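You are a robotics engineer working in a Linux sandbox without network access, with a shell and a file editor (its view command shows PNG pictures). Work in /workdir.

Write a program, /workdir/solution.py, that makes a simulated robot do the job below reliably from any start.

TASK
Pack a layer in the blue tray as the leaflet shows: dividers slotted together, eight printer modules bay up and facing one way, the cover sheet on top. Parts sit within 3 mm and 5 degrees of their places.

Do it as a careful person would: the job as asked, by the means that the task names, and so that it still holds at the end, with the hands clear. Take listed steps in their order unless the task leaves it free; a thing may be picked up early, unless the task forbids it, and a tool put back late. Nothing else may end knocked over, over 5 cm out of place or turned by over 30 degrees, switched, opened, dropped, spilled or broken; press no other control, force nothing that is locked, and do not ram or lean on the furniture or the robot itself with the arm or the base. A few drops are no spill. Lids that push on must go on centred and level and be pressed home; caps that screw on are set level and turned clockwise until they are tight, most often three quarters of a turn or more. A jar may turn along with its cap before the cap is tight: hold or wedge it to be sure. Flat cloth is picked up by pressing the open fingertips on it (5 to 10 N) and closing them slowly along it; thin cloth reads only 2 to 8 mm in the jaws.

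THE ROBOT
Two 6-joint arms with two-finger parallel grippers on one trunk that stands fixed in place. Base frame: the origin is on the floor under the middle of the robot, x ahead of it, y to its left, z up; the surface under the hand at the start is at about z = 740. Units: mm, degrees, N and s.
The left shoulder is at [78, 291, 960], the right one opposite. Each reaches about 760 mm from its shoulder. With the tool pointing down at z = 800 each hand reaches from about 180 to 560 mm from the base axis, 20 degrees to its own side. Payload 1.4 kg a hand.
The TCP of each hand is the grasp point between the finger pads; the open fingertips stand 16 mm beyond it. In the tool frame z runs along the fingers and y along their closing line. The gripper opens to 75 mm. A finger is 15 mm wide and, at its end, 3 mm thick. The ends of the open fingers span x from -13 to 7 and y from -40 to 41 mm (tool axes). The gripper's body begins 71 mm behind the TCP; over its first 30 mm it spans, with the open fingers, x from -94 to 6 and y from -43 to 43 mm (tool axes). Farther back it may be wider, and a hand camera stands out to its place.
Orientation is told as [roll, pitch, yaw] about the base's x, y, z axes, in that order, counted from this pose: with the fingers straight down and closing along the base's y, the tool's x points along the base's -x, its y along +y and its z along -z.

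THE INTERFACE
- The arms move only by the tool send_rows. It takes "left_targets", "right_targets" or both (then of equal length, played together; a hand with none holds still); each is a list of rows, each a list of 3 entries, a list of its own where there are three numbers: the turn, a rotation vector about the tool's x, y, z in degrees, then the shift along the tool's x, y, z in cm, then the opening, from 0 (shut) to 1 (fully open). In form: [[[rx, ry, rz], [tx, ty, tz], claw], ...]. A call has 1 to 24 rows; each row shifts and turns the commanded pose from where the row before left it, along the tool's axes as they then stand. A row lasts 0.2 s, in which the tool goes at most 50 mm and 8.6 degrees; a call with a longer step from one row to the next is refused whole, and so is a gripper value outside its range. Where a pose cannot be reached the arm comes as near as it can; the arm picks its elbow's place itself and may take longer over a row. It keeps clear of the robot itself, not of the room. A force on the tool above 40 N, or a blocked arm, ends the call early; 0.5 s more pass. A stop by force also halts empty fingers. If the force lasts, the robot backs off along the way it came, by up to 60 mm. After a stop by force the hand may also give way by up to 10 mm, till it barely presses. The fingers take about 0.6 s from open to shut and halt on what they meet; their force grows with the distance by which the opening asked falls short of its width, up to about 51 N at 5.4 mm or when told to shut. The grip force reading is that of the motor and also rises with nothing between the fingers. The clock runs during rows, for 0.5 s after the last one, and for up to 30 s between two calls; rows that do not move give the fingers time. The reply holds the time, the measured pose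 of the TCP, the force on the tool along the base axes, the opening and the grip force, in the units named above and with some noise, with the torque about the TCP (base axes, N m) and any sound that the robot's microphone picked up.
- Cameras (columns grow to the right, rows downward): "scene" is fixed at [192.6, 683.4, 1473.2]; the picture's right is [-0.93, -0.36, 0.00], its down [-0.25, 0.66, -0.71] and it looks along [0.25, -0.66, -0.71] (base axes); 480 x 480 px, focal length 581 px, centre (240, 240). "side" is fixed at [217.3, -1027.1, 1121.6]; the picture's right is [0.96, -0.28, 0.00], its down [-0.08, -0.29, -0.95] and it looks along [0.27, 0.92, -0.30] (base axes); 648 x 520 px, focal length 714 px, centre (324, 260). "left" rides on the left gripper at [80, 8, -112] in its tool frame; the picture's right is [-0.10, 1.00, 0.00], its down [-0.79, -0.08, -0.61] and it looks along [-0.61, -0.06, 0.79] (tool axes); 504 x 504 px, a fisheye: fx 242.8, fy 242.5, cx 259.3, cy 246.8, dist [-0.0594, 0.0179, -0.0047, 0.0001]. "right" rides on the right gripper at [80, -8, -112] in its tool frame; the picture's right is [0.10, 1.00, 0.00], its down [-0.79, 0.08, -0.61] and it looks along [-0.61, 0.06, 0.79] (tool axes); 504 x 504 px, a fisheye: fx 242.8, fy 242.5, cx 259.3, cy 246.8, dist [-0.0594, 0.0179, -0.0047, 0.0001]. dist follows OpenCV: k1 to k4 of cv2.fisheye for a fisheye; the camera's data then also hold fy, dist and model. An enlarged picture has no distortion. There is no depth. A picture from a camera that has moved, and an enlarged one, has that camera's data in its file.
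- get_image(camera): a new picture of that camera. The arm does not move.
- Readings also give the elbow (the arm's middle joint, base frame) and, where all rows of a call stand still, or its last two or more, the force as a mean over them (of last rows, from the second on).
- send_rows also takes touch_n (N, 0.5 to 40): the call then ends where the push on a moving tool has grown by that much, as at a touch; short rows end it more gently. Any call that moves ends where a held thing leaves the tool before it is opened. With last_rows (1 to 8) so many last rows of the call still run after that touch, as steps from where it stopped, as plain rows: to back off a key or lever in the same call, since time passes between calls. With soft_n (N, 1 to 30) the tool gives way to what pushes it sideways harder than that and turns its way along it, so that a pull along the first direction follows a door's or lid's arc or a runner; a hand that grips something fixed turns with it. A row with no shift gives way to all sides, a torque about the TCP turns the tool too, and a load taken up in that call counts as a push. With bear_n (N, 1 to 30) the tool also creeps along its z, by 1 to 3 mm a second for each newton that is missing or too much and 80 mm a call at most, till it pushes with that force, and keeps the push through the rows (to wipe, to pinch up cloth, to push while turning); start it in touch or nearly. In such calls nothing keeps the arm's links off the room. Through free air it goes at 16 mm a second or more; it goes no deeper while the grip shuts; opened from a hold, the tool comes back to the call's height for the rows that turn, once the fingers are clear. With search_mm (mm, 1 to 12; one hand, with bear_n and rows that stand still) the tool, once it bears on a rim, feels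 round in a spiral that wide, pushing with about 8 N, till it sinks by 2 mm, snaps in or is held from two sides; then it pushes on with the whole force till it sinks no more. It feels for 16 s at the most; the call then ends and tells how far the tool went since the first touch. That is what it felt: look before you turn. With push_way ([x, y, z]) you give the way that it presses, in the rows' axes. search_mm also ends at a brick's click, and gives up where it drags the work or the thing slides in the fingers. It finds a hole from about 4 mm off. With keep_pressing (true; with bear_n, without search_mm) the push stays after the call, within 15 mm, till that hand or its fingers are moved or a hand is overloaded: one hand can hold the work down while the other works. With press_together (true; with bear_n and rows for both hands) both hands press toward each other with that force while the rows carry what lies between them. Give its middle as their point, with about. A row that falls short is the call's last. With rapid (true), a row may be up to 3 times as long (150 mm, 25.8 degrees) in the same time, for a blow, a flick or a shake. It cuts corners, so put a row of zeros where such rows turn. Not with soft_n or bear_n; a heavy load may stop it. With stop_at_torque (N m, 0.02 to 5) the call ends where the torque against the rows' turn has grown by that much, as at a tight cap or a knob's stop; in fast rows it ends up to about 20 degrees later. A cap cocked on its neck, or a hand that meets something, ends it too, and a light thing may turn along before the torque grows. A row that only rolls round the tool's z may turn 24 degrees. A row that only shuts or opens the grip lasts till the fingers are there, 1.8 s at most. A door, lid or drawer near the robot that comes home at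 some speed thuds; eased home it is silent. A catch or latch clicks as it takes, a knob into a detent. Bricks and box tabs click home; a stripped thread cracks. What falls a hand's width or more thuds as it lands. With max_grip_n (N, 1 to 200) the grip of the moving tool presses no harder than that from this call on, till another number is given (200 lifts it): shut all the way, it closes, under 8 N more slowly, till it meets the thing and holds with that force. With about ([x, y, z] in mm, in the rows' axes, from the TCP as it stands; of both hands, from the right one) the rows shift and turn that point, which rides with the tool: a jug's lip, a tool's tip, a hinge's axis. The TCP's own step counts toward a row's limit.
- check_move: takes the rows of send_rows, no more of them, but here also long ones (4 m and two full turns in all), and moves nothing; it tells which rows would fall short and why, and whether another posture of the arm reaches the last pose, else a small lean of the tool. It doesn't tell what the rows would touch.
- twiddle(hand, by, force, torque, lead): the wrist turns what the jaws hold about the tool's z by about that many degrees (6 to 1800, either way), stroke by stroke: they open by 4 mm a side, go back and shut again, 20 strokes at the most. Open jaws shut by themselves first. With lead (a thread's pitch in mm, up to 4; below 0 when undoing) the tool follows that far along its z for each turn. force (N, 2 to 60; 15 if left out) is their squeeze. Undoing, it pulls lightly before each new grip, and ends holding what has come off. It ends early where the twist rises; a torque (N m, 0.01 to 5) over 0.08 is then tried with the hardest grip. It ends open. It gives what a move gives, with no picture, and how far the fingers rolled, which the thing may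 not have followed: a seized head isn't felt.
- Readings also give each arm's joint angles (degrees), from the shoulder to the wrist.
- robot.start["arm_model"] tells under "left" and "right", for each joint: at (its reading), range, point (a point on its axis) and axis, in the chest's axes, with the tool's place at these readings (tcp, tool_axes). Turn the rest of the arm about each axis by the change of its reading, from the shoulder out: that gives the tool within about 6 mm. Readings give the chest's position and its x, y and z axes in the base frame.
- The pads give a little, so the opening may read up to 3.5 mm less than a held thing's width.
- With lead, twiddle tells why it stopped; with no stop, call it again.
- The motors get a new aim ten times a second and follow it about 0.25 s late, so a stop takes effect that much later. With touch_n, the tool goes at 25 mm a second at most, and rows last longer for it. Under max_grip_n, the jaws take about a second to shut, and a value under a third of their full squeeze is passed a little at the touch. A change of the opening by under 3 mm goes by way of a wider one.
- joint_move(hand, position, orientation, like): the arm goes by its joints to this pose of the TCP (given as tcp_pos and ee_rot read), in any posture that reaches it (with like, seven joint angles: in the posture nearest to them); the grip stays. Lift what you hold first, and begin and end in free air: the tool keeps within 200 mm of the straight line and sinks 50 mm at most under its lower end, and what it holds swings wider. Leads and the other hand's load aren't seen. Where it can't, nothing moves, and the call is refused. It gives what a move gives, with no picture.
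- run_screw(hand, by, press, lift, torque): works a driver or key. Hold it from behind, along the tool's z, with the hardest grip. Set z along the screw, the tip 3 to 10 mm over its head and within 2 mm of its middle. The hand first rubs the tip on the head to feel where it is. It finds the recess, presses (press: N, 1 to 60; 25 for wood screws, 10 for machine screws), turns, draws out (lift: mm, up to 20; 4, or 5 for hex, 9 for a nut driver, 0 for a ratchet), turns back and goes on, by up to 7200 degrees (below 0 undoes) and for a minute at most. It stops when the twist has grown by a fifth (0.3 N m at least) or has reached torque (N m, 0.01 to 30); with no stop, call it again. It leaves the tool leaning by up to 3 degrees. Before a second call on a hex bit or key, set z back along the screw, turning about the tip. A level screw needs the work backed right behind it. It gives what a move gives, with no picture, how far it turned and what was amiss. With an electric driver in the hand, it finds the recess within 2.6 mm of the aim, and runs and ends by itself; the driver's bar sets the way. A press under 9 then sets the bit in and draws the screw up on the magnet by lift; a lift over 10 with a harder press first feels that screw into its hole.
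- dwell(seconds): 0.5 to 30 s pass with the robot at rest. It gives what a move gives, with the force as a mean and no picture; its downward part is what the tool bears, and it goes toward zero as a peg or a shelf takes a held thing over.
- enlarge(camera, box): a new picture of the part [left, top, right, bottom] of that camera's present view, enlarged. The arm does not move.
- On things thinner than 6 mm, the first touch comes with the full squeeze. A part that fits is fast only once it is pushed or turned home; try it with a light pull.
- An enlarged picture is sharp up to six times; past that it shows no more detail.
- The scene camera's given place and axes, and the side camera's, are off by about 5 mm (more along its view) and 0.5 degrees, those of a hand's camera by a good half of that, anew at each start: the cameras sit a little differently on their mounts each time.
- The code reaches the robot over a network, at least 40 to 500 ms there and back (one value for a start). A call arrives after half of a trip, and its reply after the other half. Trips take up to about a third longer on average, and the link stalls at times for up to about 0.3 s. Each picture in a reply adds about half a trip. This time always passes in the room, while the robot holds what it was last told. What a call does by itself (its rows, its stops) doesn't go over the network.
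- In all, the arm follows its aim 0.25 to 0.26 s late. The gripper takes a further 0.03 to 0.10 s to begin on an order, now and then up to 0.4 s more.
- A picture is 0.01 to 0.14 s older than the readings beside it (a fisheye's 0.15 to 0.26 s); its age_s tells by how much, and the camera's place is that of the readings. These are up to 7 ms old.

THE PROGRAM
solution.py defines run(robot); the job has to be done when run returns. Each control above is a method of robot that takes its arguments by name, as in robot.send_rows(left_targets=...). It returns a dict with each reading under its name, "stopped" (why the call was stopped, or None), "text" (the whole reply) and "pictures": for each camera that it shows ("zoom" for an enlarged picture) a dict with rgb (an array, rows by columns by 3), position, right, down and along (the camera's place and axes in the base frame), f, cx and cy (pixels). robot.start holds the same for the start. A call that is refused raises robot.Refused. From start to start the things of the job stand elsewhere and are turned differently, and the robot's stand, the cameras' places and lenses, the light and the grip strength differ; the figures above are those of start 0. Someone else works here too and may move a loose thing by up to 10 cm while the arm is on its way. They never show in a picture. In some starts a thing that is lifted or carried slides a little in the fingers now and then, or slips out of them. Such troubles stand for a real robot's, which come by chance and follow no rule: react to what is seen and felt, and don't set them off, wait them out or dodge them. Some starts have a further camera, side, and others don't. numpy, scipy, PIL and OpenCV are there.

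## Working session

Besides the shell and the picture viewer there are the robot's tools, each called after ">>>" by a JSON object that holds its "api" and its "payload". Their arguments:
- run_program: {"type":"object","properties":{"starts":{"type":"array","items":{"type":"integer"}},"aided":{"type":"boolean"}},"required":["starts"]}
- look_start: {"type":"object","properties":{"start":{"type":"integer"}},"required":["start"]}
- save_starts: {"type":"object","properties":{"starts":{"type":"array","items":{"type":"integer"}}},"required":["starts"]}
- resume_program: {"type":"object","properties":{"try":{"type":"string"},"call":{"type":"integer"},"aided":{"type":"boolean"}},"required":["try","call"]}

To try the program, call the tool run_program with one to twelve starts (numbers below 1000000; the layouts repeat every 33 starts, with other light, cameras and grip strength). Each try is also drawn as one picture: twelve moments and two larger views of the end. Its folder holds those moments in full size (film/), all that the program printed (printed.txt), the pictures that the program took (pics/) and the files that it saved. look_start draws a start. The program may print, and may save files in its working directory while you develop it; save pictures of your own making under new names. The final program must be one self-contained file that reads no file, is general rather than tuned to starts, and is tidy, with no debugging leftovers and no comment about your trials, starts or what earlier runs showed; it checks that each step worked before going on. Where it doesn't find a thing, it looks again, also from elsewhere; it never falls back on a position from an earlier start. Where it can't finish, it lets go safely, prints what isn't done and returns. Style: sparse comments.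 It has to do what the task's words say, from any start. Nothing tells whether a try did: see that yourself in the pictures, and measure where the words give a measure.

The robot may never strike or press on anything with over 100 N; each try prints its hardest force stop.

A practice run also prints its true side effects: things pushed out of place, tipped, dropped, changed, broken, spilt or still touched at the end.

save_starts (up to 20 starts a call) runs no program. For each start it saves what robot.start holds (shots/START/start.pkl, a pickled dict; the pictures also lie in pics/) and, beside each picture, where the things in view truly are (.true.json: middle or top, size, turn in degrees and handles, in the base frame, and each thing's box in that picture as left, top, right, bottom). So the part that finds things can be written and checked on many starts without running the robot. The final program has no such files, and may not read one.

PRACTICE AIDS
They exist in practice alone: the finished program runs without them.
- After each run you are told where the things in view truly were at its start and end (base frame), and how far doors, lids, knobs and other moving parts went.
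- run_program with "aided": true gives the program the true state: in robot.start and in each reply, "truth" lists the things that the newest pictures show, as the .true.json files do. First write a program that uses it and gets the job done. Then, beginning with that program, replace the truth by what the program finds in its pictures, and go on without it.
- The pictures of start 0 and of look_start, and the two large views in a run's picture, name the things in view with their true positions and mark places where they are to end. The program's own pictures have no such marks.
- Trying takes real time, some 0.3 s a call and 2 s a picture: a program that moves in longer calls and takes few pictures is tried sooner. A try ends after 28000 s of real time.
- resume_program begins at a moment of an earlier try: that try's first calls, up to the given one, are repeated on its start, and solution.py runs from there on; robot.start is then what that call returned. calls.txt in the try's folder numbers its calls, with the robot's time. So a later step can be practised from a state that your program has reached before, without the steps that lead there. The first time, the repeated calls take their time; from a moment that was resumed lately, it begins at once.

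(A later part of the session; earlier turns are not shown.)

```bash
cd /workdir && cat dev/find.py dev/eyes.py
```

```text
from arm import *  # dev


def overhead(view, riders, centre, reach, z, cell):
    """Colour classes on a level grid at height z, and the base position of the grid's first cell."""
    steps = np.arange(-reach, reach + 1e-6, cell)
    X = np.stack(np.broadcast_arrays(centre[0] + steps[None], centre[1] + steps[:, None], z), -1)
    uv = view.pixels(X)
    hidden = np.zeros(view.rgb.shape[:2], np.uint8)
    for body in riders:
        for part in body.shape.parts:
            spots = np.concatenate([(part[:, None] * s + part[None] * (1 - s)).reshape(-1, 3) for s in (0.25, 0.5)])
            spots = np.clip(view.pixels(apply(body.world, spots)), -3000, 3000)
            cv2.fillConvexPoly(hidden, cv2.convexHull(spots.astype(np.int32)), 1)
    valid = view.inside(uv) & (view.sample(uv, cv2.dilate(hidden, np.ones((7, 7), np.uint8))) == 0)
    rgb = view.sample(uv, view.rgb) * (MAT / view.mat) + 1
    r, g, b = cv2.GaussianBlur(rgb, (0, 0), 0.6).transpose(2, 0, 1)
    blue = ramp(b / g, 1.18, 1.26) * ramp(b / r, 1.35, 1.5) * ramp(b, 40, 70)
    tan = ramp(r / b, 1.1, 1.35) * ramp(r, 45, 75) * ramp(b / g, 0.35, 0.5)
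    mat = ramp(g / r, 1.25, 1.5) * ramp(g, 30, 55) * (1 - blue)
    dark = (1 - mat) * (1 - blue) * (1 - tan) * ramp(-g, -150, -95)
    size = 2 * round(6 / cell) + 1
    ridge = cv2.morphologyEx(rgb.min(2).astype(np.float32), cv2.MORPH_TOPHAT, np.ones((size, size), np.uint8))
    white = ramp(ridge, 15, 80) * (1 - tan)
    maps = dict(blue=blue, tan=tan, mat=mat, dark=dark, white=white)
    return {k: (m * valid).astype(np.float32) for k, m in maps.items()}, X[0, 0]


def band(x, y, near, far):
    return [(-x, x, y + near, y + far), (-x, x, -y - far, -y - near), (x + near, x + far, -y, y), (-x - far, -x - near, -y, y)]


# How things look from above: height of the origin under the top, grid cell, step and period of yaw,
# and (colour, weight, rectangles) terms.
PATTERNS = {
    TRAY: (22, 3.0, 3, 180, [("blue", 1, [(-165, 165, -71, 71)]), ("mat", -1, [(-165, 165, -71, 71)]),
                             ("blue", -0.7, band(165, 71, 3, 30)), ("mat", 0.3, band(165, 71, 3, 30))]),
    COVER: (1.5, 3.0, 3, 180, [("tan", 1.2, [(-170, 170, -76, 76)]), ("tan", -0.8, band(170, 76, 3, 22)),
                               ("tan", -0.4, [(-33, -15, -9, 9), (15, 33, -9, 9)])]),
    LONG: (11, 2.0, 1.5, 180, [("tan", 1.2, [(-162, 162, -2.5, 2.5)]), ("tan", -1, band(162, 3, 3, 22))]),
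    SHORT: (11, 2.0, 3, 180, [("tan", 1.2, [(-68, 68, -2.5, 2.5)]), ("tan", -0.7, band(68, 3, 3, 22)),
                              ("tan", -0.6, [(-90, -74, -3, 3), (74, 90, -3, 3)])]),
    MODULE: (13, 1.5, 7.5, 360, [("white", 0.8, [(-27, 27, 19, 23.5)]), ("white", -0.5, [(-27, 27, -24, 8)]),
                                 ("dark", 0.6, [(-31, 31, -28, 10)]), ("dark", -0.3, band(35, 29, 2, 12))]),
}


def locate(view, riders, shape, top, centre, reach, count=1, apart=40.0):
    """The likeliest level poses of a shape near a place, as (merit, pose), for a given height of its top."""
    drop, cell, step, period, terms = PATTERNS[shape]
    half = math.ceil(max(math.hypot(max(-r[0], r[1]), max(-r[2], r[3])) for _, _, rects in terms for r in rects) / cell)
    maps, corner = overhead(view, riders, centre, cell * (half + round(reach / cell)), top, cell)
    gy, gx = np.mgrid[-half:half + 1, -half:half + 1] * cell
    best = angle = None
    for yaw in np.arange(0, period, step):
        c, s = math.cos(math.radians(yaw)), math.sin(math.radians(yaw))
        x, y = c * gx + s * gy, c * gy - s * gx
        kernels = {}
        for colour, weight, rects in terms:
            mask = sum((x >= r[0]) & (x <= r[1]) & (y >= r[2]) & (y <= r[3]) for r in rects)
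            kernels[colour] = kernels.get(colour, 0) + weight * mask / mask.sum()
        merit = sum(cv2.matchTemplate(maps[k], v.astype(np.float32), cv2.TM_CCORR) for k, v in kernels.items())
        if best is None:
            best, angle = merit, np.zeros_like(merit)
        angle[merit > best] = yaw
        best = np.maximum(best, merit)
    found = []
    for _ in range(count):
        j, i = np.unravel_index(best.argmax(), best.shape)
        found.append((float(best[j, i]), frame(corner + [(i + half) * cell, (j + half) * cell, -drop], rz(angle[j, i]))))
        cv2.circle(best, (int(i), int(j)), round(apart / cell), -1.0, -1)
    return found
from find import *  # dev

HAND_SIGMA = (1.5, 1.5, 2.0, 0.4, 0.4, 0.3)
WATCHER_SIGMA = (6, 6, 6, 1.5, 1.5, 1.5)
WIDE, NEAR, FINE = (20, 14, 9, 5, 3, 1.8, 1.2), (8, 5, 3, 1.8, 1.2), (3, 1.8, 1.2, 1.2)


def flat(shift, yaw):
    """The sigma of a thing that may only slide on the table."""
    return shift, shift, 0, 0, 0, yaw


class Scene:
    """The arms, and what is known of the things on the table."""

    def __init__(self, robot):
        self.robot = robot
        self.left, self.right = self.arms = Arm(robot, "left"), Arm(robot, "right")
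        self.left.partner, self.right.partner = self.right, self.left
        self.things = []
        self.tray = None

    def study(self, views, free, radii=NEAR, tag=""):
        """Fits the free bodies (body: sigma) to the views; these may be hands, whose local correction then follows."""
        parts = [b for arm in self.arms for b in [arm.hand] + arm.fingers]
        measured = [b for b in free if b not in parts]
        bodies = self.things + parts + [b for b in measured if b not in self.things]
        before = {b: b.pose.copy() for b in free}  # dev
        fit(views, bodies, measured, {b: np.array(sigma, float) for b, sigma in free.items()}, radii)
        for arm in self.arms:
            arm.correct(arm.pose @ inv(arm.tool(arm.q, arm.play)))
        n = keep(tag, views, bodies, before, {b: np.array(s, float) for b, s in free.items()}, measured, radii, q=[a.q for a in self.arms], width=[a.width for a in self.arms])  # dev
        note(f"look {n} {tag}", *[f"\n      {NAMES[id(b.shape)]} {b.shares}/{b.seen} moved {untwist(inv(before[b]) @ b.pose)} sd {b.spread}" for b in free])  # dev

    def search(self, arm, view, shape, top, centre, reach, count=1):
        riders = [arm.hand] + arm.fingers + ([arm.held] if arm.held else [])
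        return locate(view, riders, shape, top, centre, reach, count)

    def vantage(self, arm, target, distance, elevation, azimuth=None, beside=False):
        """Brings the camera to look at a point, as nearly from the given side as the arm allows."""
        if azimuth is None:
            away = root(arm.side) - target
            azimuth = math.degrees(math.atan2(away[1], away[0]))
        options = itertools.product((0, -30, 40, 80, 130, 200), (0, -10, 10, -20, 20, -30), (0, -15, 15, -30, 30, -50, 50))
        for dd, de, da in sorted(options, key=lambda o: (o[0] / 4) ** 2 + o[1] ** 2 + (o[2] / 2) ** 2):
            eye = target + rz(azimuth + da) @ ry(-elevation - de) @ [distance + dd, 0, 0]
            T = pointing(eye, azimuth + da + 180, 66 - elevation - de) @ frame(-arm.camera.pose[:3, 3])
            q = arm.joints(T, 7)
            if q is not None and arm.lowest(T) > CLEAR and not (beside and arm.gap([q]) < ARMS_APART + 25):
                return arm.travel(T, not beside)
        raise Trouble(f"the {arm.side} arm finds no place to look from")

    def sight_fingers(self, arm):
        """Finds where the camera sits relative to the fingers."""
        arm.picture()
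        view = arm.picture(apply(arm.pose, box((-6, 6), (-44, 44), (-15, 16))))
        fit([view], arm.fingers, arm.fingers, {arm.camera: np.array([3, 3, 3, 0.3, 0.3, 0.3])}, (6, 4, 2.5, 1.5, 0.8, 0.6))
        note("fingers", arm.side, untwist(inv(MOUNTS[arm.side]) @ arm.camera.pose), [f.shares for f in arm.fingers])  # dev

    def viewpoints(self, arm, count):
        """Widely different tool poses from which the arm sees the tray."""
        rng, options = np.random.default_rng(1), []
        x, y = self.tray.pose[:2, 3]
        corners = apply(self.tray.pose, box((-165, 0, 165), (-71, 71), (22,)))
        for _ in range(4000):
            place = [rng.uniform(250, x), y + rng.uniform(-200, 420), rng.uniform(850, 950)]
            T = pointing(place, rng.uniform(-130, 130), rng.uniform(-5, 35), rng.uniform(-25, 25))
            q = ik(arm.side, T)
            if margin(q) > 10 and abs(q[0]) < 62 and stand_gap(arm.side, T) > 25:
                X = apply(inv(T @ arm.camera.pose), corners)
                uv = arm.lens.project(X)
                clear = arm.lens.inside(uv, 25) & (uv[:, 1] < 240) & (np.linalg.norm(X, axis=1) < 530)
                if clear.sum() >= 5:
                    options.append(q)
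        chosen, scale = [arm.q], np.array([1.5, 1, 1, 1, 1, 0.35])
        while options and len(chosen) <= count:
            gaps = [min(np.linalg.norm((q - c) * scale) for c in chosen) for q in options]
            chosen.append(options.pop(int(np.argmax(gaps))))
        tour = [chosen.pop(0)]
        while chosen:
            tour.append(chosen.pop(int(np.argmin([np.abs(q - tour[-1]).max() for q in chosen]))))
        return [fk(arm.side, q) for q in tour[1:]]

    def sight_tray(self, arm, centre, reach):
        """The empty tray as the arm sees it from where it stands; None if unseen."""
        view = arm.picture()
        merit, T = self.search(arm, view, TRAY, TABLE + 22, centre, reach)[0]
        tray = Body(TRAY, T @ frame(R=rz(180 * (T[0, 1] < 0))))
        self.study([view], {tray: (20, 20, 15, 4, 4, 5)}, WIDE, "tray")
        return tray if merit > 0.5 and tray.score > 0.5 and tray.seen > 100 else None

    def calibrate_arms(self):
        """Finds the tray, and fits both arms' models to its looks from many postures."""
        sightings = []
        for arm in self.arms:
            arm.sync()
        for arm, first in ((self.right, pointing([370, -190, 960], 0, 25)), (self.left, pointing([380, 120, 960], -40, 20))):
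            arm.partner.park(False)
            arm.travel(first)
            self.sight_fingers(arm)
            for shift in ((0, 0), (60, 70), (0, -90), (-40, 90)):
                if self.tray is None:
                    arm.travel(frame([*shift, 0]) @ first)
                    self.tray = self.sight_tray(arm, (500, -180), 270)
            if self.tray is None:
                raise Trouble("the tray was not found")
            self.tray.pose = level(self.tray.pose, TABLE)
            for T in self.viewpoints(arm, 7):
                arm.travel(T)
                tray = self.sight_tray(arm, self.tray.pose[:2, 3], 130)
                if tray:
                    sightings.append((arm, arm.q, arm.play, inv(arm.pose) @ tray.pose, tray.cov))
                    misses = calibrate(sightings, self.arms, self.tray)
                    arm.correct(np.eye(4))
            note("calibrated", arm.side, misses, "\n", arm.model, self.tray.pose[:3, 3], yaw_of(self.tray.pose))  # dev
        self.things.append(self.tray)
```

```bash
cd /workdir && cat dev/strips.py dev/x2.py dev/log.py build.py
```

```text
from eyes import *  # dev

RACK_TOP, RIM, SEAT = TABLE + 27, 22.5, 15.0
STRIP_IN_HAND = (3, 0.4, 2, 1, 1.5, 0.3)
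TIPS = frame([0, 0, 16])


def pinch(tip, yaw=0.0, tilt=0.0, lean=0.0):
    """The tool frame that puts the fingertips at a point."""
    return pointing(tip, yaw, tilt, lean) @ inv(TIPS)


def comfort(arm, T, rise):
    """How far the joints stay from their limits at T and above it; below zero out of reach."""
    postures = [arm.joints(lifted(T, dz)) for dz in (0, rise)]
    if any(q is None for q in postures):
        return -1.0
    return min(stand_gap(arm.side, fk(arm.side, postures[0])), *map(margin, postures))


class Dividers(Scene):
    """Slots the dividers into the tray."""

    def find_dividers(self):
        arm = self.right
        near = self.tray.pose[:3, 3] - [170, 0, 0]
        for azimuth in (180, 150, 210):
            self.vantage(arm, near, 300, 80, azimuth)
            view = arm.picture()
            merit, T = self.search(arm, view, LONG, RACK_TOP, near + [45, 0, 0], 130)[0]
            T = T @ frame(R=rz(180 * (T[0, 1] < 0)))
            rack = Body(RACK, T @ frame([0, -45, TABLE - T[2, 3]]))
            strips = [Body(SHORT if i else LONG, frame([0, 45 - 30 * i, 16]), rack) for i in range(4)]
            self.things += [rack] + strips
            self.study([view], {rack: flat(10, 3), **{s: flat(1, 0.3) for s in strips}}, (12,) + NEAR, "rack")
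            note("merit", merit, versus(strips[0], "long"))  # dev
            if min(s.shares[1] for s in strips) > 0.5:
                for s in strips:
                    s.put_on(None)
                return strips
            del self.things[-5:]
        raise Trouble("the dividers were not found")

    def plan_divider(self, strip, seat, shove=0.0):
        """The best (merit, grip along the strip, tilt, lean in the rack, flip, turn) to take a divider to its seat."""
        arm, options = self.right, []
        spots = (0, -41, 41, -62, 62) if strip.shape is LONG else (-22,)
        for x, tilt, flip, turned in itertools.product(spots, range(-20, 45, 5), (0, 180), (0, 180)):
            grip = pinch([x, 0, 1], 0, tilt)
            there = comfort(arm, self.tray.pose @ seat @ frame(R=rz(turned)) @ grip, 45)
            for lean in (0, 5, -5, 9, -9, 13, -13) if there > 3 else ():
                room = min(there, comfort(arm, frame([shove, 0, 0]) @ strip.world @ frame(R=rz(flip) @ rx(lean)) @ grip, 60))
                if room > 5:
                    options.append((min(room, 25) - 0.25 * abs(tilt - 5) - 0.08 * abs(x + 20) - abs(lean), x, tilt, lean, flip, turned))
                    break
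        return max(options, default=None)

    def pick_divider(self, strip, grip, lean, shove):
        """Pinches a divider and draws it out of the rack, after pushing the rack away from the robot by shove."""
        arm, leaning = self.right, frame(R=rx(lean))
        arm.jaws(OPENING)
        arm.travel(strip.world @ leaning @ lifted(grip, 60))
        self.study([arm.picture()], {strip: flat(5, 1.5), arm.hand: HAND_SIGMA}, NEAR, "strip")
        arm.jaws(22)
        arm.line(strip.world @ leaning @ lifted(grip, 18))
        self.study([arm.picture()], {strip: flat(2, 0.7), arm.hand: HAND_SIGMA}, FINE, "strip")
        arm.line(strip.world @ leaning @ grip, step=6)
        arm.trim(strip.world @ leaning @ grip, gauge(TIPS, (2.5, 1.2, 1.5, 1.5, 1.5, 0.7)))
        arm.jaws(0)
        x, _, z, _, pitch, _ = untwist(inv(strip.world @ leaning @ grip) @ arm.pose)
        note("gripped", arm.width, untwist(inv(strip.world @ leaning @ grip) @ arm.pose))  # dev
        if not 1.0 < arm.width < 6:
            raise Trouble("a divider was missed")
        strip.pose, strip.on, arm.held = inv(grip @ twist([x, 0, z, 0, pitch, 0])), arm.hand, strip
        if shove:
            arm.line(frame([shove, 0, 0]) @ arm.pose, step=4, free=False)
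        arm.line(strip.world @ lifted(inv(strip.pose), 16), step=6, free=False)

    def watch_divider(self, strip, seat, radii=FINE, tag=""):
        """The strip's lower corners, from their places on the rim above the seat, as both cameras show them."""
        views = [self.right.picture(), self.left.picture(np.vstack([self.tray.corners, strip.corners]))]
        free = {self.tray: flat(3, 1), self.right.hand: HAND_SIGMA, self.left.hand: WATCHER_SIGMA, strip: STRIP_IN_HAND}
        self.study(views, free, radii, tag)
        note("   ends", tag, self.ends(strip, seat).ravel(), self.right.reply["right_force"])  # dev
        return self.ends(strip, seat)

    def ends(self, strip, seat):
        corners = box(strip.shape.bounds[[0, -1], 0], (0,), (-11,))
        return apply(inv(self.tray.pose @ seat) @ strip.world, corners) - corners - [0, 0, RIM - SEAT + 11]

    def swing(self, strip, seat, joint=1):
        """How the strip's lower corners move, in the seat's axes, per degree of a joint."""
        motion = adjoint(inv(strip.pose)) @ self.right.response()[:, joint]
        corners = box(strip.shape.bounds[[0, -1], 0], (0,), (-11,))
        axes = (inv(self.tray.pose @ seat) @ strip.world)[:3, :3]
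        return (motion[:3] + np.cross(np.radians(motion[3:]), corners)) @ axes.T

    def dip(self, strip, seat, end, depth):
        """Lowers an end between its ribs by the shoulder alone, whose path has no scatter, wagging it a little."""
        arm, wag = self.right, min(1.2 / abs(self.swing(strip, seat, 5)[end, 1]), 1.3)
        for attempt in range(2):
            height, rate = self.ends(strip, seat)[end, 2], -self.swing(strip, seat)[end, 2]
            heights = np.linspace(min(height, 1.0), -depth - 2 * attempt, 10)
            arm.follow([arm.q + [0, (height - h) / rate, 0, 0, 0, wag * s]
                        for h, s in zip(heights, (0, 1, 1, -1, -1, 1, 1, -1, -1, 0))], free=False)
            ends = self.watch_divider(strip, seat, NEAR, "dip")[:end + 1]
            if np.abs(ends[:, 1]).max() > 2.5 or ends[0, 0] > 2.8:
                return False
            if ends[:, 2].max() < -3.2:
                return True
        return False

    def enter_near(self, strip, seat):
        """Tilts the strip and dips its near end between the ribs."""
        arm, half, hover = self.right, strip.shape.bounds[-1, 0], 3.0
        corner, pitch = frame([-half, 0, -11]), math.degrees(5.5 / half)
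        for attempt in range(5):
            motion = self.swing(strip, seat)[0]
            slant = motion[:2] / motion[2]
            place = frame([1.1 - half + hover * slant[0], hover * slant[1], RIM - SEAT + hover], ry(-pitch))
            goal = self.tray.pose @ seat @ place @ inv(corner) @ inv(strip.pose)
            scale = gauge(strip.pose @ corner @ frame(R=ry(pitch)), (0.8, 0.7, 1.6, 2.5, pitch / 6, pitch / 10), slant)
            note("   steer", scale @ untwist(inv(arm.pose) @ goal))  # dev
            if attempt and np.abs(scale @ untwist(inv(arm.pose) @ goal)).max() < 1.3:
                break
            arm.trim(goal, scale)
            self.watch_divider(strip, seat, tag="steer")
        return self.dip(strip, seat, 0, 7.0)

    def enter_far(self, strip, seat):
        """Slides the near end up to the wall, brings the far end over its ribs, and dips it."""
        half = strip.shape.bounds[-1, 0]
        for attempt in range(4):
            (near, far), motion = self.ends(strip, seat), self.swing(strip, seat)
            slant = motion[1, :2] / motion[1, 2]
            gap, aside = np.array([near[0], far[1]]) - slant * far[2]
            push = gap + 1.8 if gap > (0.3 if attempt else -0.8) else 0.0
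            if push == 0 and abs(aside) < 1.0 and far[2] > 0:
                break
            rise = np.clip(far[2], 2, 5) - far[2]
            tolerance = np.array([0.9, 0.5, 1.3, 2.5, 35 / half, 25 / half])
            turns = np.degrees([0, -(rise + 0.5 * (near[2] + 6)), -aside + slant[1] * rise]) / (2 * half)
            miss = np.r_[-push, -aside, rise, turns] / tolerance
            self.right.nudge(miss, gauge(strip.pose @ frame([half, 0, -11]), tolerance, slant), free=False)
            if self.watch_divider(strip, seat, tag="align")[0, 2] > -2:
                return False
        return self.dip(strip, seat, 1, 8.0)

    def seat_divider(self, strip, seat):
        arm = self.right
        arm.travel(self.tray.pose @ seat @ frame([0, 0, 36]) @ inv(strip.pose))
        self.vantage(self.left, (self.tray.pose @ seat)[:3, 3], 360, 33, 130, beside=True)
        self.study([arm.picture()], {self.tray: flat(10, 3), arm.hand: HAND_SIGMA, strip: (0.1, 0.3, 0.1, 0.3, 0.1, 0.2)}, WIDE, "over")
        self.study([self.left.picture()], {self.tray: flat(0, 0), self.left.hand: WATCHER_SIGMA}, (12,) + NEAR, "watcher")
        if self.swing(strip, seat)[:, 0].mean() > 0:
            seat, strip.pose = seat @ frame(R=rz(180)), strip.pose @ frame(R=rz(180))
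        for attempt in range(6):
            self.watch_divider(strip, seat, NEAR, "over")
            stage = self.enter_near(strip, seat) and 1 + self.enter_far(strip, seat)
            print(NAMES[id(strip.shape)][0], int(stage), end=" ")  # dev
            if stage == 2:
                arm.line(self.tray.pose @ seat @ frame([0, 0, -1.5]) @ inv(strip.pose), step=3, free=False)
                ends = self.watch_divider(strip, seat, NEAR, "down") + [0, 0, RIM - SEAT + 11]
                print(ends[:, 2].round(), end=" ")  # dev
                if np.abs(ends).max() < 2.5:
                    break
            arm.line(lifted(arm.pose, 7 - self.ends(strip, seat)[:, 2].min()), step=5, free=False)
        arm.jaws(16)
        strip.put_on(self.tray)
        arm.held = None
        arm.line(lifted(arm.pose, 30), step=8, free=False)
        self.watch_divider(strip, seat, NEAR, "left")
        note("left", untwist(inv(seat) @ strip.pose), in_tray("divider"))  # dev
        strip.pose = seat

    def place_dividers(self):
        strips = self.find_dividers()
        seats = [frame([0, 0, SEAT])] + [frame([x, 0, SEAT], rz(90)) for x in (0, 82, -82)]
        for i, (strip, seat) in enumerate(zip(strips, seats)):
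            plan, shove = self.plan_divider(strip, seat), 0
            note("divider plan", plan)  # dev
            if plan is None:
                raise Trouble("a divider is out of reach")
            while i == 1 and shove < 45 and (self.plan_divider(strips[-1], seats[-1], shove) or [-99])[0] < 3:
                shove += 5
            _, x, tilt, lean, flip, turned = plan
            strip.pose = strip.pose @ frame(R=rz(flip))
            self.pick_divider(strip, pinch([x, 0, 1], 0, tilt), lean, shove)
            if shove:
                note("shoved", shove)  # dev
                for other in strips[i + 1:]:
                    other.pose = frame([shove, 0, 0]) @ other.pose
                self.tray = self.tray
            self.seat_divider(strip, seat @ frame(R=rz(turned)))
from strips import *  # dev
def run(robot):
    robot=Spy(robot);S=Dividers(robot)
    S.calibrate_arms()
    note(versus(S.tray,'layer tray'))
    try: S.place_dividers()
    except Trouble as e: print('TROUBLE',e)
    print(in_tray('divider'))
import pickle, os, time as _time
import numpy as np, cv2
np.set_printoptions(precision=2, suppress=True, linewidth=200)
_DEV = dict(n=0, robot=None, calls=0, clock=0, t0=_time.time(), truth=None)
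def note(*a):
    with open('log.txt', 'a') as f:
        print('[%d %.0f]' % (_DEV['calls'], _DEV['clock']), *[round(x, 2) if isinstance(x, float) else x for x in a], file=f)
class Spy:
    def __init__(s, r): s._r = r; _DEV['start'] = r.start; s.start = r.start; s.Refused = r.Refused; _DEV['truth'] = r.start.get('truth')
    def __getattr__(s, k):
        f = getattr(s._r, k)
        def call(**a):
            _DEV['calls'] += 1
            r = f(**a); _DEV['clock'] = r.get('clock', _DEV['clock'])
            if r.get('truth'): _DEV['truth'] = r['truth']
            if 'sound' in r.get('text', '').lower() or 'thud' in r.get('text', '') : note('SOUND', [l for l in r['text'].splitlines() if 'sound' in l.lower() or 'thud' in l])
            return r
        return call
def keep(tag, views, bodies, before, free, measured, radii, **state):
    os.makedirs('looks', exist_ok=True); _DEV['n'] += 1
    allb = []
    for b in list(bodies) + [v.camera for v in views] + list(free):
        for c in b.lineage():
            if c not in allb: allb.append(c)
    pics = [dict(v.pic, cam=allb.index(v.camera), mat=v.mat, rgb=cv2.imencode('.jpg', np.asarray(v.pic['rgb'])[..., ::-1], [1, 98, cv2.IMWRITE_JPEG_SAMPLING_FACTOR, cv2.IMWRITE_JPEG_SAMPLING_FACTOR_444])[1]) for v in views]
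    B = [dict(name=NAMES.get(id(b.shape)), pose=b.pose, before=before.get(b, b.pose), on=allb.index(b.on) if b.on else None, sigma=free.get(b), measured=b in measured, drawn=b in bodies) for b in allb]
    pickle.dump(dict(tag=tag, pics=pics, bodies=B, radii=radii, truth=_DEV['truth'], call=_DEV['calls'], **state), open('looks/%03d_%s.pkl' % (_DEV['n'], tag), 'wb'))
    return _DEV['n']
def trace(*a):
    with open('moves.pkl', 'ab') as f: pickle.dump(a, f)
def truths(name): return [t for t in _DEV['truth'] or [] if name in t['name']]
def _T(t): return frame(t['centre'], rz(t['yaw']))
def versus(b, name):
    ts = truths(name)
    if not ts: return ''
    W = b.world; t = min(ts, key=lambda t: np.linalg.norm(W[:3, 3] - t['centre']))
    return 'vs truth %s yaw %.1f tilt %s' % (W[:3, 3] - t['centre'], (yaw_of(W) - t['yaw'] + 90) % 180 - 90, t['tilt'])
def in_tray(name):
    tr = truths('layer tray')
    if not tr: return ''
    T = frame(np.subtract(tr[0]['centre'], [0, 0, 11]), rz(tr[0]['yaw'] % 180 - 180))
    return ' '.join('%s/%d/%d' % (apply(inv(T), t['centre']).round(0), wrap(t['yaw'] - yaw_of(T)), t['tilt']) for t in truths(name) if np.all(np.abs(apply(inv(T), t['centre'])[:2]) < (175, 80)))
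import sys,re
final='final' in sys.argv
parts=[a for a in sys.argv[1:] if a!='final'] or ['kin','vis','shapes','arm','find','plan','job']
out=[] if final else [open('dev/log.py').read()]
for p in parts:
    L=[]
    for l in open(f'dev/{p}.py').read().split('\n'):
        if l.endswith('# dev') and (final or re.match(r'from \w+ import \*',l)): continue
        L.append(l)
    out.append('\n'.join(L).strip('\n')+'\n')
open('solution.py','w').write('\n\n'.join(out))
```

```bash
cd /workdir && grep -E 'ends|plan|shove|left' runs/018_start8/log.txt | head -90; cat dev/dbg.py
```

```text
[26 50] fingers left [ 0.21 -0.82 -3.73  0.05  0.03 -0.09] [array([1., 1., 1.]), array([0.87, 0.95, 0.65])]
[40 80] calibrated left [1.07 1.17 0.92 1.07 1.72 0.96 1.45 2.25 5.03 0.86 2.76 3.59 0.71 1.05] 
[43 89] divider plan (23.4, 0, 5, 0, 180, 180)
[59 116]    ends over [ 2.92 -1.64 15.85  2.92 -1.72 15.2 ] [4.6, 0.5, 0.1]
[64 123]    ends steer [ 1.86 -1.05  2.56  1.66 -2.3  13.77] [-5.5, -0.7, 1.6]
[67 128]    ends dip [-0.88  3.17  0.53 -0.91  1.46  4.47] [2.0, 1.4, 0.0]
[70 131]    ends over [-0.76  2.16  6.94 -0.8   0.87 11.32] [-2.2, -1.1, -0.9]
[76 138]    ends steer [ 2.36 -1.98  2.47  2.1  -2.19 15.58] [-4.8, -0.2, -0.7]
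[79 142]    ends dip [-0.48 -1.14  0.49 -0.54 -0.71  6.86] [1.8, 1.7, 0.8]
[82 147]    ends dip [-2.09 -1.04  0.53 -2.09 -1.05  0.2 ] [-2.6, 0.6, 3.0]
[85 150]    ends over [-1.8  -0.3   5.27 -1.8   0.    4.47] [-3.8, -0.7, 0.3]
[89 154]    ends steer [ 1.9  -0.75  1.51  1.64 -1.37 14.47] [-5.4, 0.0, 0.3]
[92 158]    ends dip [-0.21  1.41  0.53 -0.3  -0.74  8.15] [-1.7, 0.2, 1.4]
[95 163]    ends dip [-2.1   1.46  0.64 -2.1   0.18  1.11] [-0.6, -0.7, 1.6]
[98 166]    ends over [-2.37  2.4   5.62 -2.37  0.57  5.85] [-4.2, -0.9, -0.7]
[102 170]    ends steer [ 1.73 -1.92  3.03  1.49 -2.64 15.51] [-0.2, 0.2, -0.4]
[105 174]    ends dip [-0.78  1.04  0.58 -0.83 -0.23  6.06] [-0.5, -1.4, 1.5]
[108 179]    ends dip [-3.33  1.05  0.91 -3.35  0.04 -2.42] [1.3, 0.4, 1.6]
[111 182]    ends over [-3.02  0.27 10.95 -3.04 -1.07  7.88] [1.8, 0.0, -0.3]
[114 184]    ends steer [ 0.35 -1.01  1.04  0.07 -3.08 14.26] [-3.3, -0.2, -0.2]
[118 188]    ends steer [ 1.25 -1.9   4.17  1.1  -3.1  14.  ] [-2.2, -1.2, -0.2]
[121 193]    ends dip [-0.26 -1.31  0.84 -0.27 -0.67  2.11] [-3.5, 0.1, 1.0]
[124 197]    ends dip [-2.68 -1.73  0.85 -2.81  0.59 -8.1 ] [-2.0, 1.0, 1.4]
[127 200]    ends over [-1.85 -2.18 13.59 -1.99  0.51  4.28] [-0.3, 1.3, 0.8]
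[132 206]    ends steer [ 2.23 -0.78  1.92  1.95 -2.12 15.34] [3.5, 0.8, 0.0]
[138 213]    ends steer [ 1.31 -1.41  3.21  1.15 -0.69 13.34] [0.9, 0.3, -0.6]
[141 218]    ends dip [ 0.32 -1.47  0.83  0.27  0.31  5.99] [-0.2, 0.3, 0.4]
[144 222]    ends dip [-0.97 -1.11  0.87 -0.97 -0.35  0.63] [-0.7, 1.0, 1.6]
[149 228] look 46 left 
[149 228]    ends left [-1.18 -1.8  -0.7  -1.22 -2.39  4.54] [-1.5, -0.5, -0.6]
[149 228] left [-1.38 -2.19 20.42  0.51 -0.93 -0.1 ] [ 9.  5. 24.]/0/4
[149 228] divider plan (24.84, -22, 5, 0, 180, 0)
[166 258]    ends over [  5.17 -10.53  15.92   5.16 -12.02  16.48] [-0.6, -0.7, -1.3]
[170 264]    ends steer [ 2.76  2.68  4.01  2.32  3.44 14.91] [-1.4, 0.8, -0.4]
[173 266]    ends steer [ 3.13 -0.37  3.55  2.65 -0.02 15.04] [0.9, -0.7, 0.8]
[176 270]    ends dip [ 1.18 -0.5  -3.72  0.88  0.6   5.27] [0.9, 0.3, 1.8]
[179 275]    ends dip [ 2.7  -0.53 -4.04  2.37  0.78  5.32] [-4.7, -0.4, 3.8]
[182 279]    ends dip [ 3.59 -0.   -3.96  3.28  0.75  5.27] [-4.6, -1.7, 5.4]
[185 282]    ends over [ 2.13 -0.51  6.12  1.82  0.24 15.25] [-5.3, -1.2, 0.0]
[188 285]    ends steer [ 1.7   0.26  2.11  1.42 -0.13 10.91] [5.2, 2.1, -0.2]
[191 289]    ends dip [ 1.27 -0.67 -2.93  1.07 -0.86  4.42] [4.2, 0.9, 0.8]
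[194 294]    ends dip [ 2.32 -0.56 -2.82  2.13 -0.6   4.33] [0.8, -0.3, 0.8]
[197 296]    ends over [ 3.2  -0.46  9.28  2.98 -0.59 17.01] [0.9, -0.4, -0.5]
[204 305]    ends steer [ 5.92  1.82  6.24  5.4   2.22 18.15] [-1.2, -0.3, 4.4]
[211 314]    ends steer [ 3.52  1.16  6.17  3.1   1.42 16.82] [-2.2, 0.1, 5.4]
[217 321]    ends steer [ 1.79  0.16  2.88  1.47 -0.11 12.21] [-0.4, 0.2, 1.1]
[220 326]    ends dip [ 0.15 -0.74 -7.89 -0.05 -1.5  -0.55] [-6.2, 0.2, 0.5]
[223 328]    ends align [ 0.16  0.33 -7.9  -0.15  1.1   1.15] [1.4, 0.2, 1.7]
[226 331]    ends align [ 1.67 -0.53 -8.54  1.31 -1.51  1.35] [2.6, 1.2, -0.3]
[229 333]    ends align [ 0.18  0.31 -6.61 -0.16  1.56  2.88] [-1.5, 0.0, 1.4]
[232 336]    ends align [ 0.52 -0.61 -6.86  0.17 -0.87  2.9 ] [-3.9, 0.3, 0.2]
[235 340]    ends dip [  0.47  -0.36 -10.59   0.23   0.06  -2.47] [0.7, 0.7, 3.4]
[238 345]    ends dip [  0.44  -0.29 -10.16   0.26   0.15  -3.06] [4.1, 1.2, 4.5]
[241 348]    ends over [ 1.61 -0.31  5.38  1.42  0.12 12.68] [-0.3, 0.5, 0.2]
[244 350]    ends steer [ 2.63  0.32  2.08  2.25  0.04 12.26] [0.8, -0.6, 0.2]
[247 355]    ends dip [  0.24   0.07 -10.01   0.07  -0.08  -3.14] [1.7, 1.4, 0.4]
[250 358]    ends align [ 0.23  0.2  -8.08 -0.17  0.56  2.24] [1.9, 1.1, 0.8]
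[253 362]    ends dip [  0.55  -0.35 -10.98   0.24   0.58  -1.86] [6.0, 0.9, 2.5]
[256 366]    ends dip [  0.53  -0.38 -10.57   0.28   0.58  -2.33] [0.8, 0.3, 2.9]
[259 370]    ends over [ 0.74 -0.69  6.08  0.48  0.36 14.53] [3.2, 0.6, 0.7]
[265 377]    ends steer [ 3.74  0.25  3.45  3.43  0.27 12.58] [-1.2, 0.9, 0.9]
[268 381]    ends dip [ 0.09  0.05 -9.02  0.01 -0.2  -4.26] [5.2, 1.9, -0.8]
[271 384]    ends align [ 0.57  0.4  -5.26  0.17  0.75  5.14] [-2.3, 0.2, 1.7]
[274 388]    ends dip [  0.46  -0.34 -11.02   0.15   0.13  -1.82] [-0.6, 0.9, 2.1]
[277 392]    ends dip [  0.47  -0.12 -10.74   0.2    0.22  -2.1 ] [2.9, 1.1, 3.7]
[280 396]    ends over [-0.43 -0.51  6.91 -0.78 -0.15 16.67] [-0.9, 0.0, 1.3]
[286 403]    ends steer [ 2.52  0.26  2.96  2.14 -0.25 13.21] [1.9, -0.4, 1.4]
[289 407]    ends dip [ 0.16 -0.44 -8.27 -0.07 -1.2  -0.55] [1.5, -0.3, -0.4]
[292 410]    ends align [ 0.11 -0.42 -5.47 -0.16  0.21  3.1 ] [-1.5, -0.2, -0.5]
[295 415]    ends dip [  0.27  -0.14 -10.27   0.04   0.51  -2.42] [-1.1, 0.2, 0.5]
[298 419]    ends dip [  0.36  -0.38 -10.25   0.14   0.68  -2.59] [4.5, 1.3, 3.4]
[303 426] look 90 left 
[303 426]    ends left [-0.53 -1.3   6.93 -0.61 -1.39 11.56] [-1.6, 0.6, -0.2]
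[303 426] left [-0.94 -1.23 27.74 -0.62 -1.95 -0.05] [ 8.  2. 15.]/-4/90 [-0. -1. 28.]/-90/5
[303 426] divider plan (24.84, -22, 5, 0, 180, 0)
[321 458]    ends over [-1.67 -3.12 13.1  -1.67 -3.65 12.46] [4.4, 0.2, -1.0]
[325 464]    ends steer [ 3.3   2.23  1.87  2.88  3.07 12.49] [1.3, -0.1, 0.1]
[329 468]    ends steer [ 4.15 -0.67  3.48  3.68 -0.05 14.86] [3.0, -0.2, -1.9]
[332 472]    ends dip [ 1.11 -1.89 -0.44  0.9  -1.3   7.17] [-1.6, -0.1, 1.4]
[335 476]    ends dip [ 0.97 -2.04 -0.1   0.84 -1.56  5.8 ] [-1.2, -0.6, 3.5]
[338 479]    ends over [-1.01 -2.    6.76 -1.17 -1.68 13.4 ] [-1.3, -0.5, 0.6]
[343 485]    ends steer [ 2.91 -0.31  2.02  2.45 -0.46 13.23] [-0.5, -0.6, -0.4]
[346 489]    ends dip [ 0.03 -0.19 -4.93 -0.2   0.08  2.93] [3.0, -0.5, -0.8]
[349 494]    ends dip [ 0.12  0.25 -4.79 -0.09  0.85  2.81] [-1.0, 0.1, 3.5]
[352 498]    ends dip [ 0.1  -0.02 -4.39 -0.06  1.27  2.24] [3.3, -0.6, 3.8]
[355 501]    ends over [ 1.34  0.17  5.42  1.1   1.3  13.49] [-2.0, 1.0, -1.0]
[362 510]    ends steer [ 3.99 -0.07  3.34  3.66 -0.03 12.75] [-0.4, 0.8, 0.1]
[365 514]    ends dip [-0.17 -0.12 -3.96 -0.28 -0.26  1.4 ] [-1.2, 0.6, 0.5]
[368 517]    ends align [ 0.08 -0.27 -3.6  -0.09 -0.12  3.17] [0.8, 0.3, -0.7]
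[371 521]    ends dip [ 0.07  0.03 -4.54 -0.1  -0.21  2.24] [4.0, -0.9, 3.2]
import sys;sys.path.insert(0,'/workdir/dev');sys.path.insert(0,'/workdir')
import pickle,time,glob,json
from vis import *
from mont import mont
np.set_printoptions(precision=2,suppress=True,linewidth=170)
import shapes as _sh
SH={v:next(o for o in list(vars(_sh).values())+list(_sh.FINGERS.values()) if id(o)==k) for k,v in _sh.NAMES.items()}
def draw(view,bodies,scale=2,crop=None,gamma=0.8,only=None):
    im=cv2.resize((255*(view.rgb[...,::-1]/255)**gamma).astype(np.uint8),None,fx=scale,fy=scale,interpolation=cv2.INTER_CUBIC)
    placed=[(b.shape,inv(view.camera.world)@b.world) for b in bodies]
    for b,(s,T) in zip(bodies,placed):
        if only is not None and b not in only: continue
        p,uv,n,k,reach=outline(view,s,T,placed,2000)
        if not len(p): continue
        sh,ok,w=match_edges(view,uv,n,k,np.maximum(1.2*view.f[0]/reach,2))
        good=ok&(np.abs(sh)<np.maximum(1,.6*view.f[0]/reach))
        for u,g in zip(uv,good):
            cv2.circle(im,tuple(((u+.5)*scale*16-8).round().astype(int)),16,(0,255,0) if g else (0,0,255),-1,cv2.LINE_AA,4)
    if crop is not None:
        c=[int(max(0,x)*scale) for x in crop];im=im[c[1]:c[3],c[0]:c[2]]
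    return im
def rundir(run):
    if '_' in run and 'start' not in run: run='%03d_start%s'%(int(run.split('_')[0]),run.split('_')[1])
    return '/workdir/runs/'+run
def load(run,n,which='pose'):
    d=pickle.load(open(glob.glob(f'{rundir(run)}/looks/{n:03d}_*.pkl')[0],'rb'))
    B=[Body(SH.get(b['name']),b[which]) for b in d['bodies']]
    for b,r in zip(B,d['bodies']): b.on=None if r['on'] is None else B[r['on']];b.name=r['name']
    d['all']=B;d['drawn']=[b for b,r in zip(B,d['bodies']) if r['drawn']];d['measured']=[b for b,r in zip(B,d['bodies']) if r['measured']]
    d['free']={b:r['sigma'] for b,r in zip(B,d['bodies']) if r['sigma'] is not None}
    d['views']=[View(dict(p,rgb=cv2.imdecode(p['rgb'],1)[...,::-1]),B[p['cam']],p['mat']) for p in d['pics']]
    return d
def refit(d,radii=None): fit(d['views'],d['drawn'],d['measured'],d['free'],radii or d['radii'])
def show(run,ns,cols=3,h=504,out='m.png',scale=2,crop=None,bare=False,which='pose',again=False,view=None,every=False):
    ims=[]
    for n in ns:
        d=load(run,n,'before' if again else which)
        if again: refit(d);print(n,[(b.name,b.shares) for b in d['measured']])
        for i,v in enumerate(d['views']):
            if view is not None and i!=view: continue
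            im=draw(v,[] if bare else d['drawn'],scale,crop,only=None if every else d['measured'])
            cv2.putText(im,'%d %s'%(n,d['tag']),(8,34),0,1.1,(0,255,255),2);ims.append(im)
    mont(out,ims,cols,h)
if __name__=='__main__':
    a=[x for x in sys.argv[2:] if x.isdigit()];o=dict(x.split('=') for x in sys.argv[2:] if '=' in x)
    show(sys.argv[1],[int(x) for x in a],**{k:eval(v) for k,v in o.items()})
```

```bash
cd /workdir && grep -E 'ends|plan|shove|left' runs/018_start21/log.txt | head -90; ls runs/018_start21; ls runs/018_start21/film
```

```text
[26 51] fingers left [ 1.02  0.97 -1.74 -0.16 -0.06 -0.2 ] [array([1., 1., 1.]), array([0.99, 0.97, 0.71])]
[40 81] calibrated left [0.4  0.89 1.47 1.98 1.43 0.79 0.9  3.74 1.1  1.08 1.3  1.07 1.01 0.75] 
[43 92] divider plan (23.4, 0, 5, 0, 180, 180)
[59 116]    ends over [-0.86 -1.66 18.29 -0.87 -3.74 15.89] [0.6, 0.7, -1.0]
[62 118]    ends steer [-0.23 -0.5   1.78 -0.42 -1.23 12.95] [3.0, 1.8, -0.5]
[66 122]    ends steer [ 2.13 -1.96  3.56  1.94 -1.48 14.79] [0.8, -0.8, 0.0]
[69 125]    ends dip [-3.03  2.77 -5.95 -3.09  2.8  -0.09] [-1.9, -1.4, -1.4]
[72 128]    ends over [-3.74  2.69  7.46 -3.79  3.36 13.16] [1.2, 0.6, -0.3]
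[75 130]    ends steer [ 0.95 -1.34  3.3   0.73 -2.69 14.97] [-0.6, -0.9, -0.4]
[79 133]    ends steer [ 0.57 -1.9   3.    0.34 -1.08 15.29] [-4.0, -2.0, -0.5]
[86 141]    ends steer [ 1.19 -0.85  2.74  0.97 -0.78 14.83] [1.8, 0.6, -0.1]
[89 145]    ends dip [-4.11  3.77 -6.91 -4.18  3.08 -0.18] [0.3, -0.1, -0.8]
[92 147]    ends over [-4.07  3.32  8.09 -4.14  3.07 14.81] [0.4, 0.4, -0.4]
[96 150]    ends steer [ 0.62 -0.25  1.92  0.43 -0.44 13.03] [-1.3, -0.9, -0.2]
[100 154]    ends steer [ 2.31 -2.32  4.35  2.18 -3.67 13.37] [0.4, -0.8, -0.3]
[103 158]    ends dip [-2.76  2.77 -3.65 -2.79  0.74 -0.17] [-2.2, -0.7, 0.5]
[106 160]    ends over [-2.51  3.96  6.75 -2.53  2.21  9.12] [0.1, -0.1, 0.4]
[113 168]    ends steer [ 1.03 -2.04  3.24  0.81 -2.6  15.26] [0.2, 0.5, -0.7]
[118 173]    ends steer [ 1.06 -1.63  3.24  0.84 -2.03 15.07] [1.5, 1.6, -0.2]
[123 178]    ends steer [ 1.48 -1.98  3.6   1.29 -1.45 14.54] [-2.2, -2.5, 0.3]
[126 180]    ends steer [ 1.84 -1.67  2.88  1.63 -2.42 14.5 ] [-2.3, -0.5, 0.6]
[129 183]    ends dip [-3.41  1.8  -6.77 -3.48  1.47  0.04] [0.7, 0.3, -0.9]
[132 185]    ends align [-5.75  2.76 -6.73 -5.84 -1.08  0.09] [3.2, 2.2, -1.1]
[135 187]    ends align [-6.87  3.13 -7.87 -7.   -0.62  0.56] [1.6, 1.2, -0.9]
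[138 191]    ends dip [ -7.1    2.52 -11.07  -7.3   -0.03  -0.12] [2.6, 1.6, 0.2]
[141 194]    ends over [-7.21  2.47  5.45 -7.43 -0.25 17.16] [-5.4, -3.7, -0.4]
[146 198]    ends steer [ 0.58 -2.21  4.1   0.42 -1.92 14.28] [-0.2, 0.1, 0.5]
[149 200]    ends steer [ 1.55 -1.15  2.26  1.29 -0.51 15.35] [2.9, 1.9, 0.0]
[152 204]    ends dip [-3.81  2.78 -7.05 -3.89  2.83  0.06] [2.7, 3.0, -0.5]
[155 206]    ends over [-5.07  2.92  6.71 -5.16  3.35 14.52] [-2.8, -2.6, -0.2]
[158 208]    ends steer [ 1.41 -0.04  0.91  1.26  0.56 10.64] [-2.2, -1.5, -1.1]
[161 210]    ends steer [ 0.63 -0.72  2.68  0.44  0.13 13.87] [-2.0, -0.8, -0.9]
[165 214]    ends steer [-0.48 -1.12  2.2  -0.72 -1.53 14.51] [-0.9, -0.1, 0.0]
[169 217]    ends steer [ 0.68 -1.56  4.26  0.52 -2.03 14.4 ] [-3.8, -1.9, -0.9]
[172 219]    ends steer [ 2.37 -0.92  2.78  2.09 -0.13 16.26] [-2.7, -1.9, -0.7]
[175 223]    ends dip [-2.19  3.11 -7.06 -2.27  3.14  0.12] [-3.9, -4.0, -0.1]
[180 228] look 54 left 
[180 228]    ends left [-1.1   0.95 -1.74 -1.93  2.02 21.48] [-0.6, -1.3, 0.2]
[180 228] left [-2.3   1.26 28.34  1.16 -4.11  0.23] [-49.  -1.  26.]/0/4
[180 228] divider plan (6.115734826150341, -22, 5, 0, 180, 0)
calls.txt
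film
film.png
log.txt
looks
moves.pkl
pics
printed.txt
solution.py
00_0s.png
01_22s.png
02_37s.png
03_62s.png
04_76s.png
05_103s.png
06_116s.png
07_141s.png
08_158s.png
09_187s.png
10_210s.png
11_241s.png
```

```bash
cd /workdir && grep -nE '^\[.*look' runs/018_start21/log.txt | sed -n 18,32p; sed -n '/look 2[0-4] /,+5p' runs/018_start21/log.txt | head -60
```

```text
49:[49 103] look 18 strip 
53:[56 116] look 19 over 
57:[57 116] look 20 watcher 
60:[59 116] look 21 over 
67:[62 118] look 22 steer 
76:[66 122] look 23 steer 
83:[69 125] look 24 dip 
89:[72 128] look 25 over 
97:[75 130] look 26 steer 
106:[79 133] look 27 steer 
118:[86 141] look 28 steer 
125:[89 145] look 29 dip 
131:[92 147] look 30 over 
140:[96 150] look 31 steer 
149:[100 154] look 32 steer 
[57 116] look 20 watcher 
      TRAY [0.93 0.99 0.97]/156 moved [ 0.  0.  0. -0.  0.  0.] sd [0. 0. 0. 0. 0. 0.] 
      PALM [0. 0. 0.]/0 moved [ 2.4   1.63  0.75  0.14  0.23 -0.22] sd [1.97 2.8  1.66 0.59 0.54 0.27]
[59 116] look 21 over 
      TRAY [0.52 0.99 0.97]/295 moved [ 0.19 -0.1   0.   -0.    0.    0.07] sd [1.77 1.38 0.   0.   0.   0.29] 
      PALM [0. 0. 0.]/0 moved [ 0.16  0.09  0.04  0.01  0.04 -0.05] sd [1.36 1.32 0.25 0.39 0.14 0.28] 
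[62 118] look 22 steer 
      TRAY [0.61 1.   0.95]/282 moved [-1.02  0.15 -0.   -0.   -0.   -0.1 ] sd [1.8  1.37 0.   0.   0.   0.29] 
      PALM [0. 0. 0.]/0 moved [ 0.22 -0.08 -0.08  0.   -0.06  0.02] sd [1.36 1.32 0.26 0.39 0.14 0.28] 
      PALM [0. 0. 0.]/0 moved [ 0.23 -1.52 -1.67 -0.46  0.04 -0.01] sd [1.81 2.47 1.34 0.42 0.39 0.28] 
      LONG [0.07 0.84 0.9 ]/497 moved [-0.48 -0.01  0.18  0.6  -0.09 -0.1 ] sd [1.48 0.13 0.56 0.33 0.17 0.09]
[62 118]    ends steer [-0.23 -0.5   1.78 -0.42 -1.23 12.95] [3.0, 1.8, -0.5]
[66 122] look 23 steer 
      TRAY [0.6  1.   0.97]/283 moved [ 0.1   0.05 -0.   -0.   -0.    0.02] sd [1.7  1.36 0.   0.   0.   0.29] 
      PALM [0. 0. 0.]/0 moved [-0.05 -0.   -0.08  0.05 -0.01  0.  ] sd [1.34 1.32 0.26 0.37 0.13 0.28] 
      PALM [0. 0. 0.]/0 moved [-0.18 -0.34 -0.3  -0.06 -0.   -0.02] sd [1.73 2.5  1.31 0.43 0.37 0.28] 
      LONG [0.12 0.83 0.9 ]/494 moved [-0.9   0.04  0.11  0.42  0.03 -0.02] sd [1.37 0.13 0.55 0.31 0.17 0.09]
[66 122]    ends steer [ 2.13 -1.96  3.56  1.94 -1.48 14.79] [0.8, -0.8, 0.0]
[69 125] look 24 dip 
      TRAY [0.44 1.   0.99]/347 moved [-0.5   0.04 -0.   -0.   -0.   -0.1 ] sd [1.87 1.35 0.   0.   0.   0.29] 
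      PALM [0. 0. 0.]/0 moved [ 0.08 -0.07 -0.14  0.01  0.    0.01] sd [1.37 1.31 0.23 0.39 0.13 0.28] 
      PALM [0. 0. 0.]/0 moved [ 0.16 -1.16 -1.02 -0.27 -0.03  0.03] sd [1.2  2.23 1.3  0.26 0.14 0.23] 
      LONG [0.11 0.82 0.9 ]/515 moved [-0.3   0.02  0.05  0.6  -0.16 -0.07] sd [1.65 0.11 0.23 0.29 0.14 0.08]
[69 125]    ends dip [-3.03  2.77 -5.95 -3.09  2.8  -0.09] [-1.9, -1.4, -1.4]
```

```bash
cd /workdir && python dev/dbg.py 18_21 23 24 h=700 cols=2
```

```text
(no output)
```

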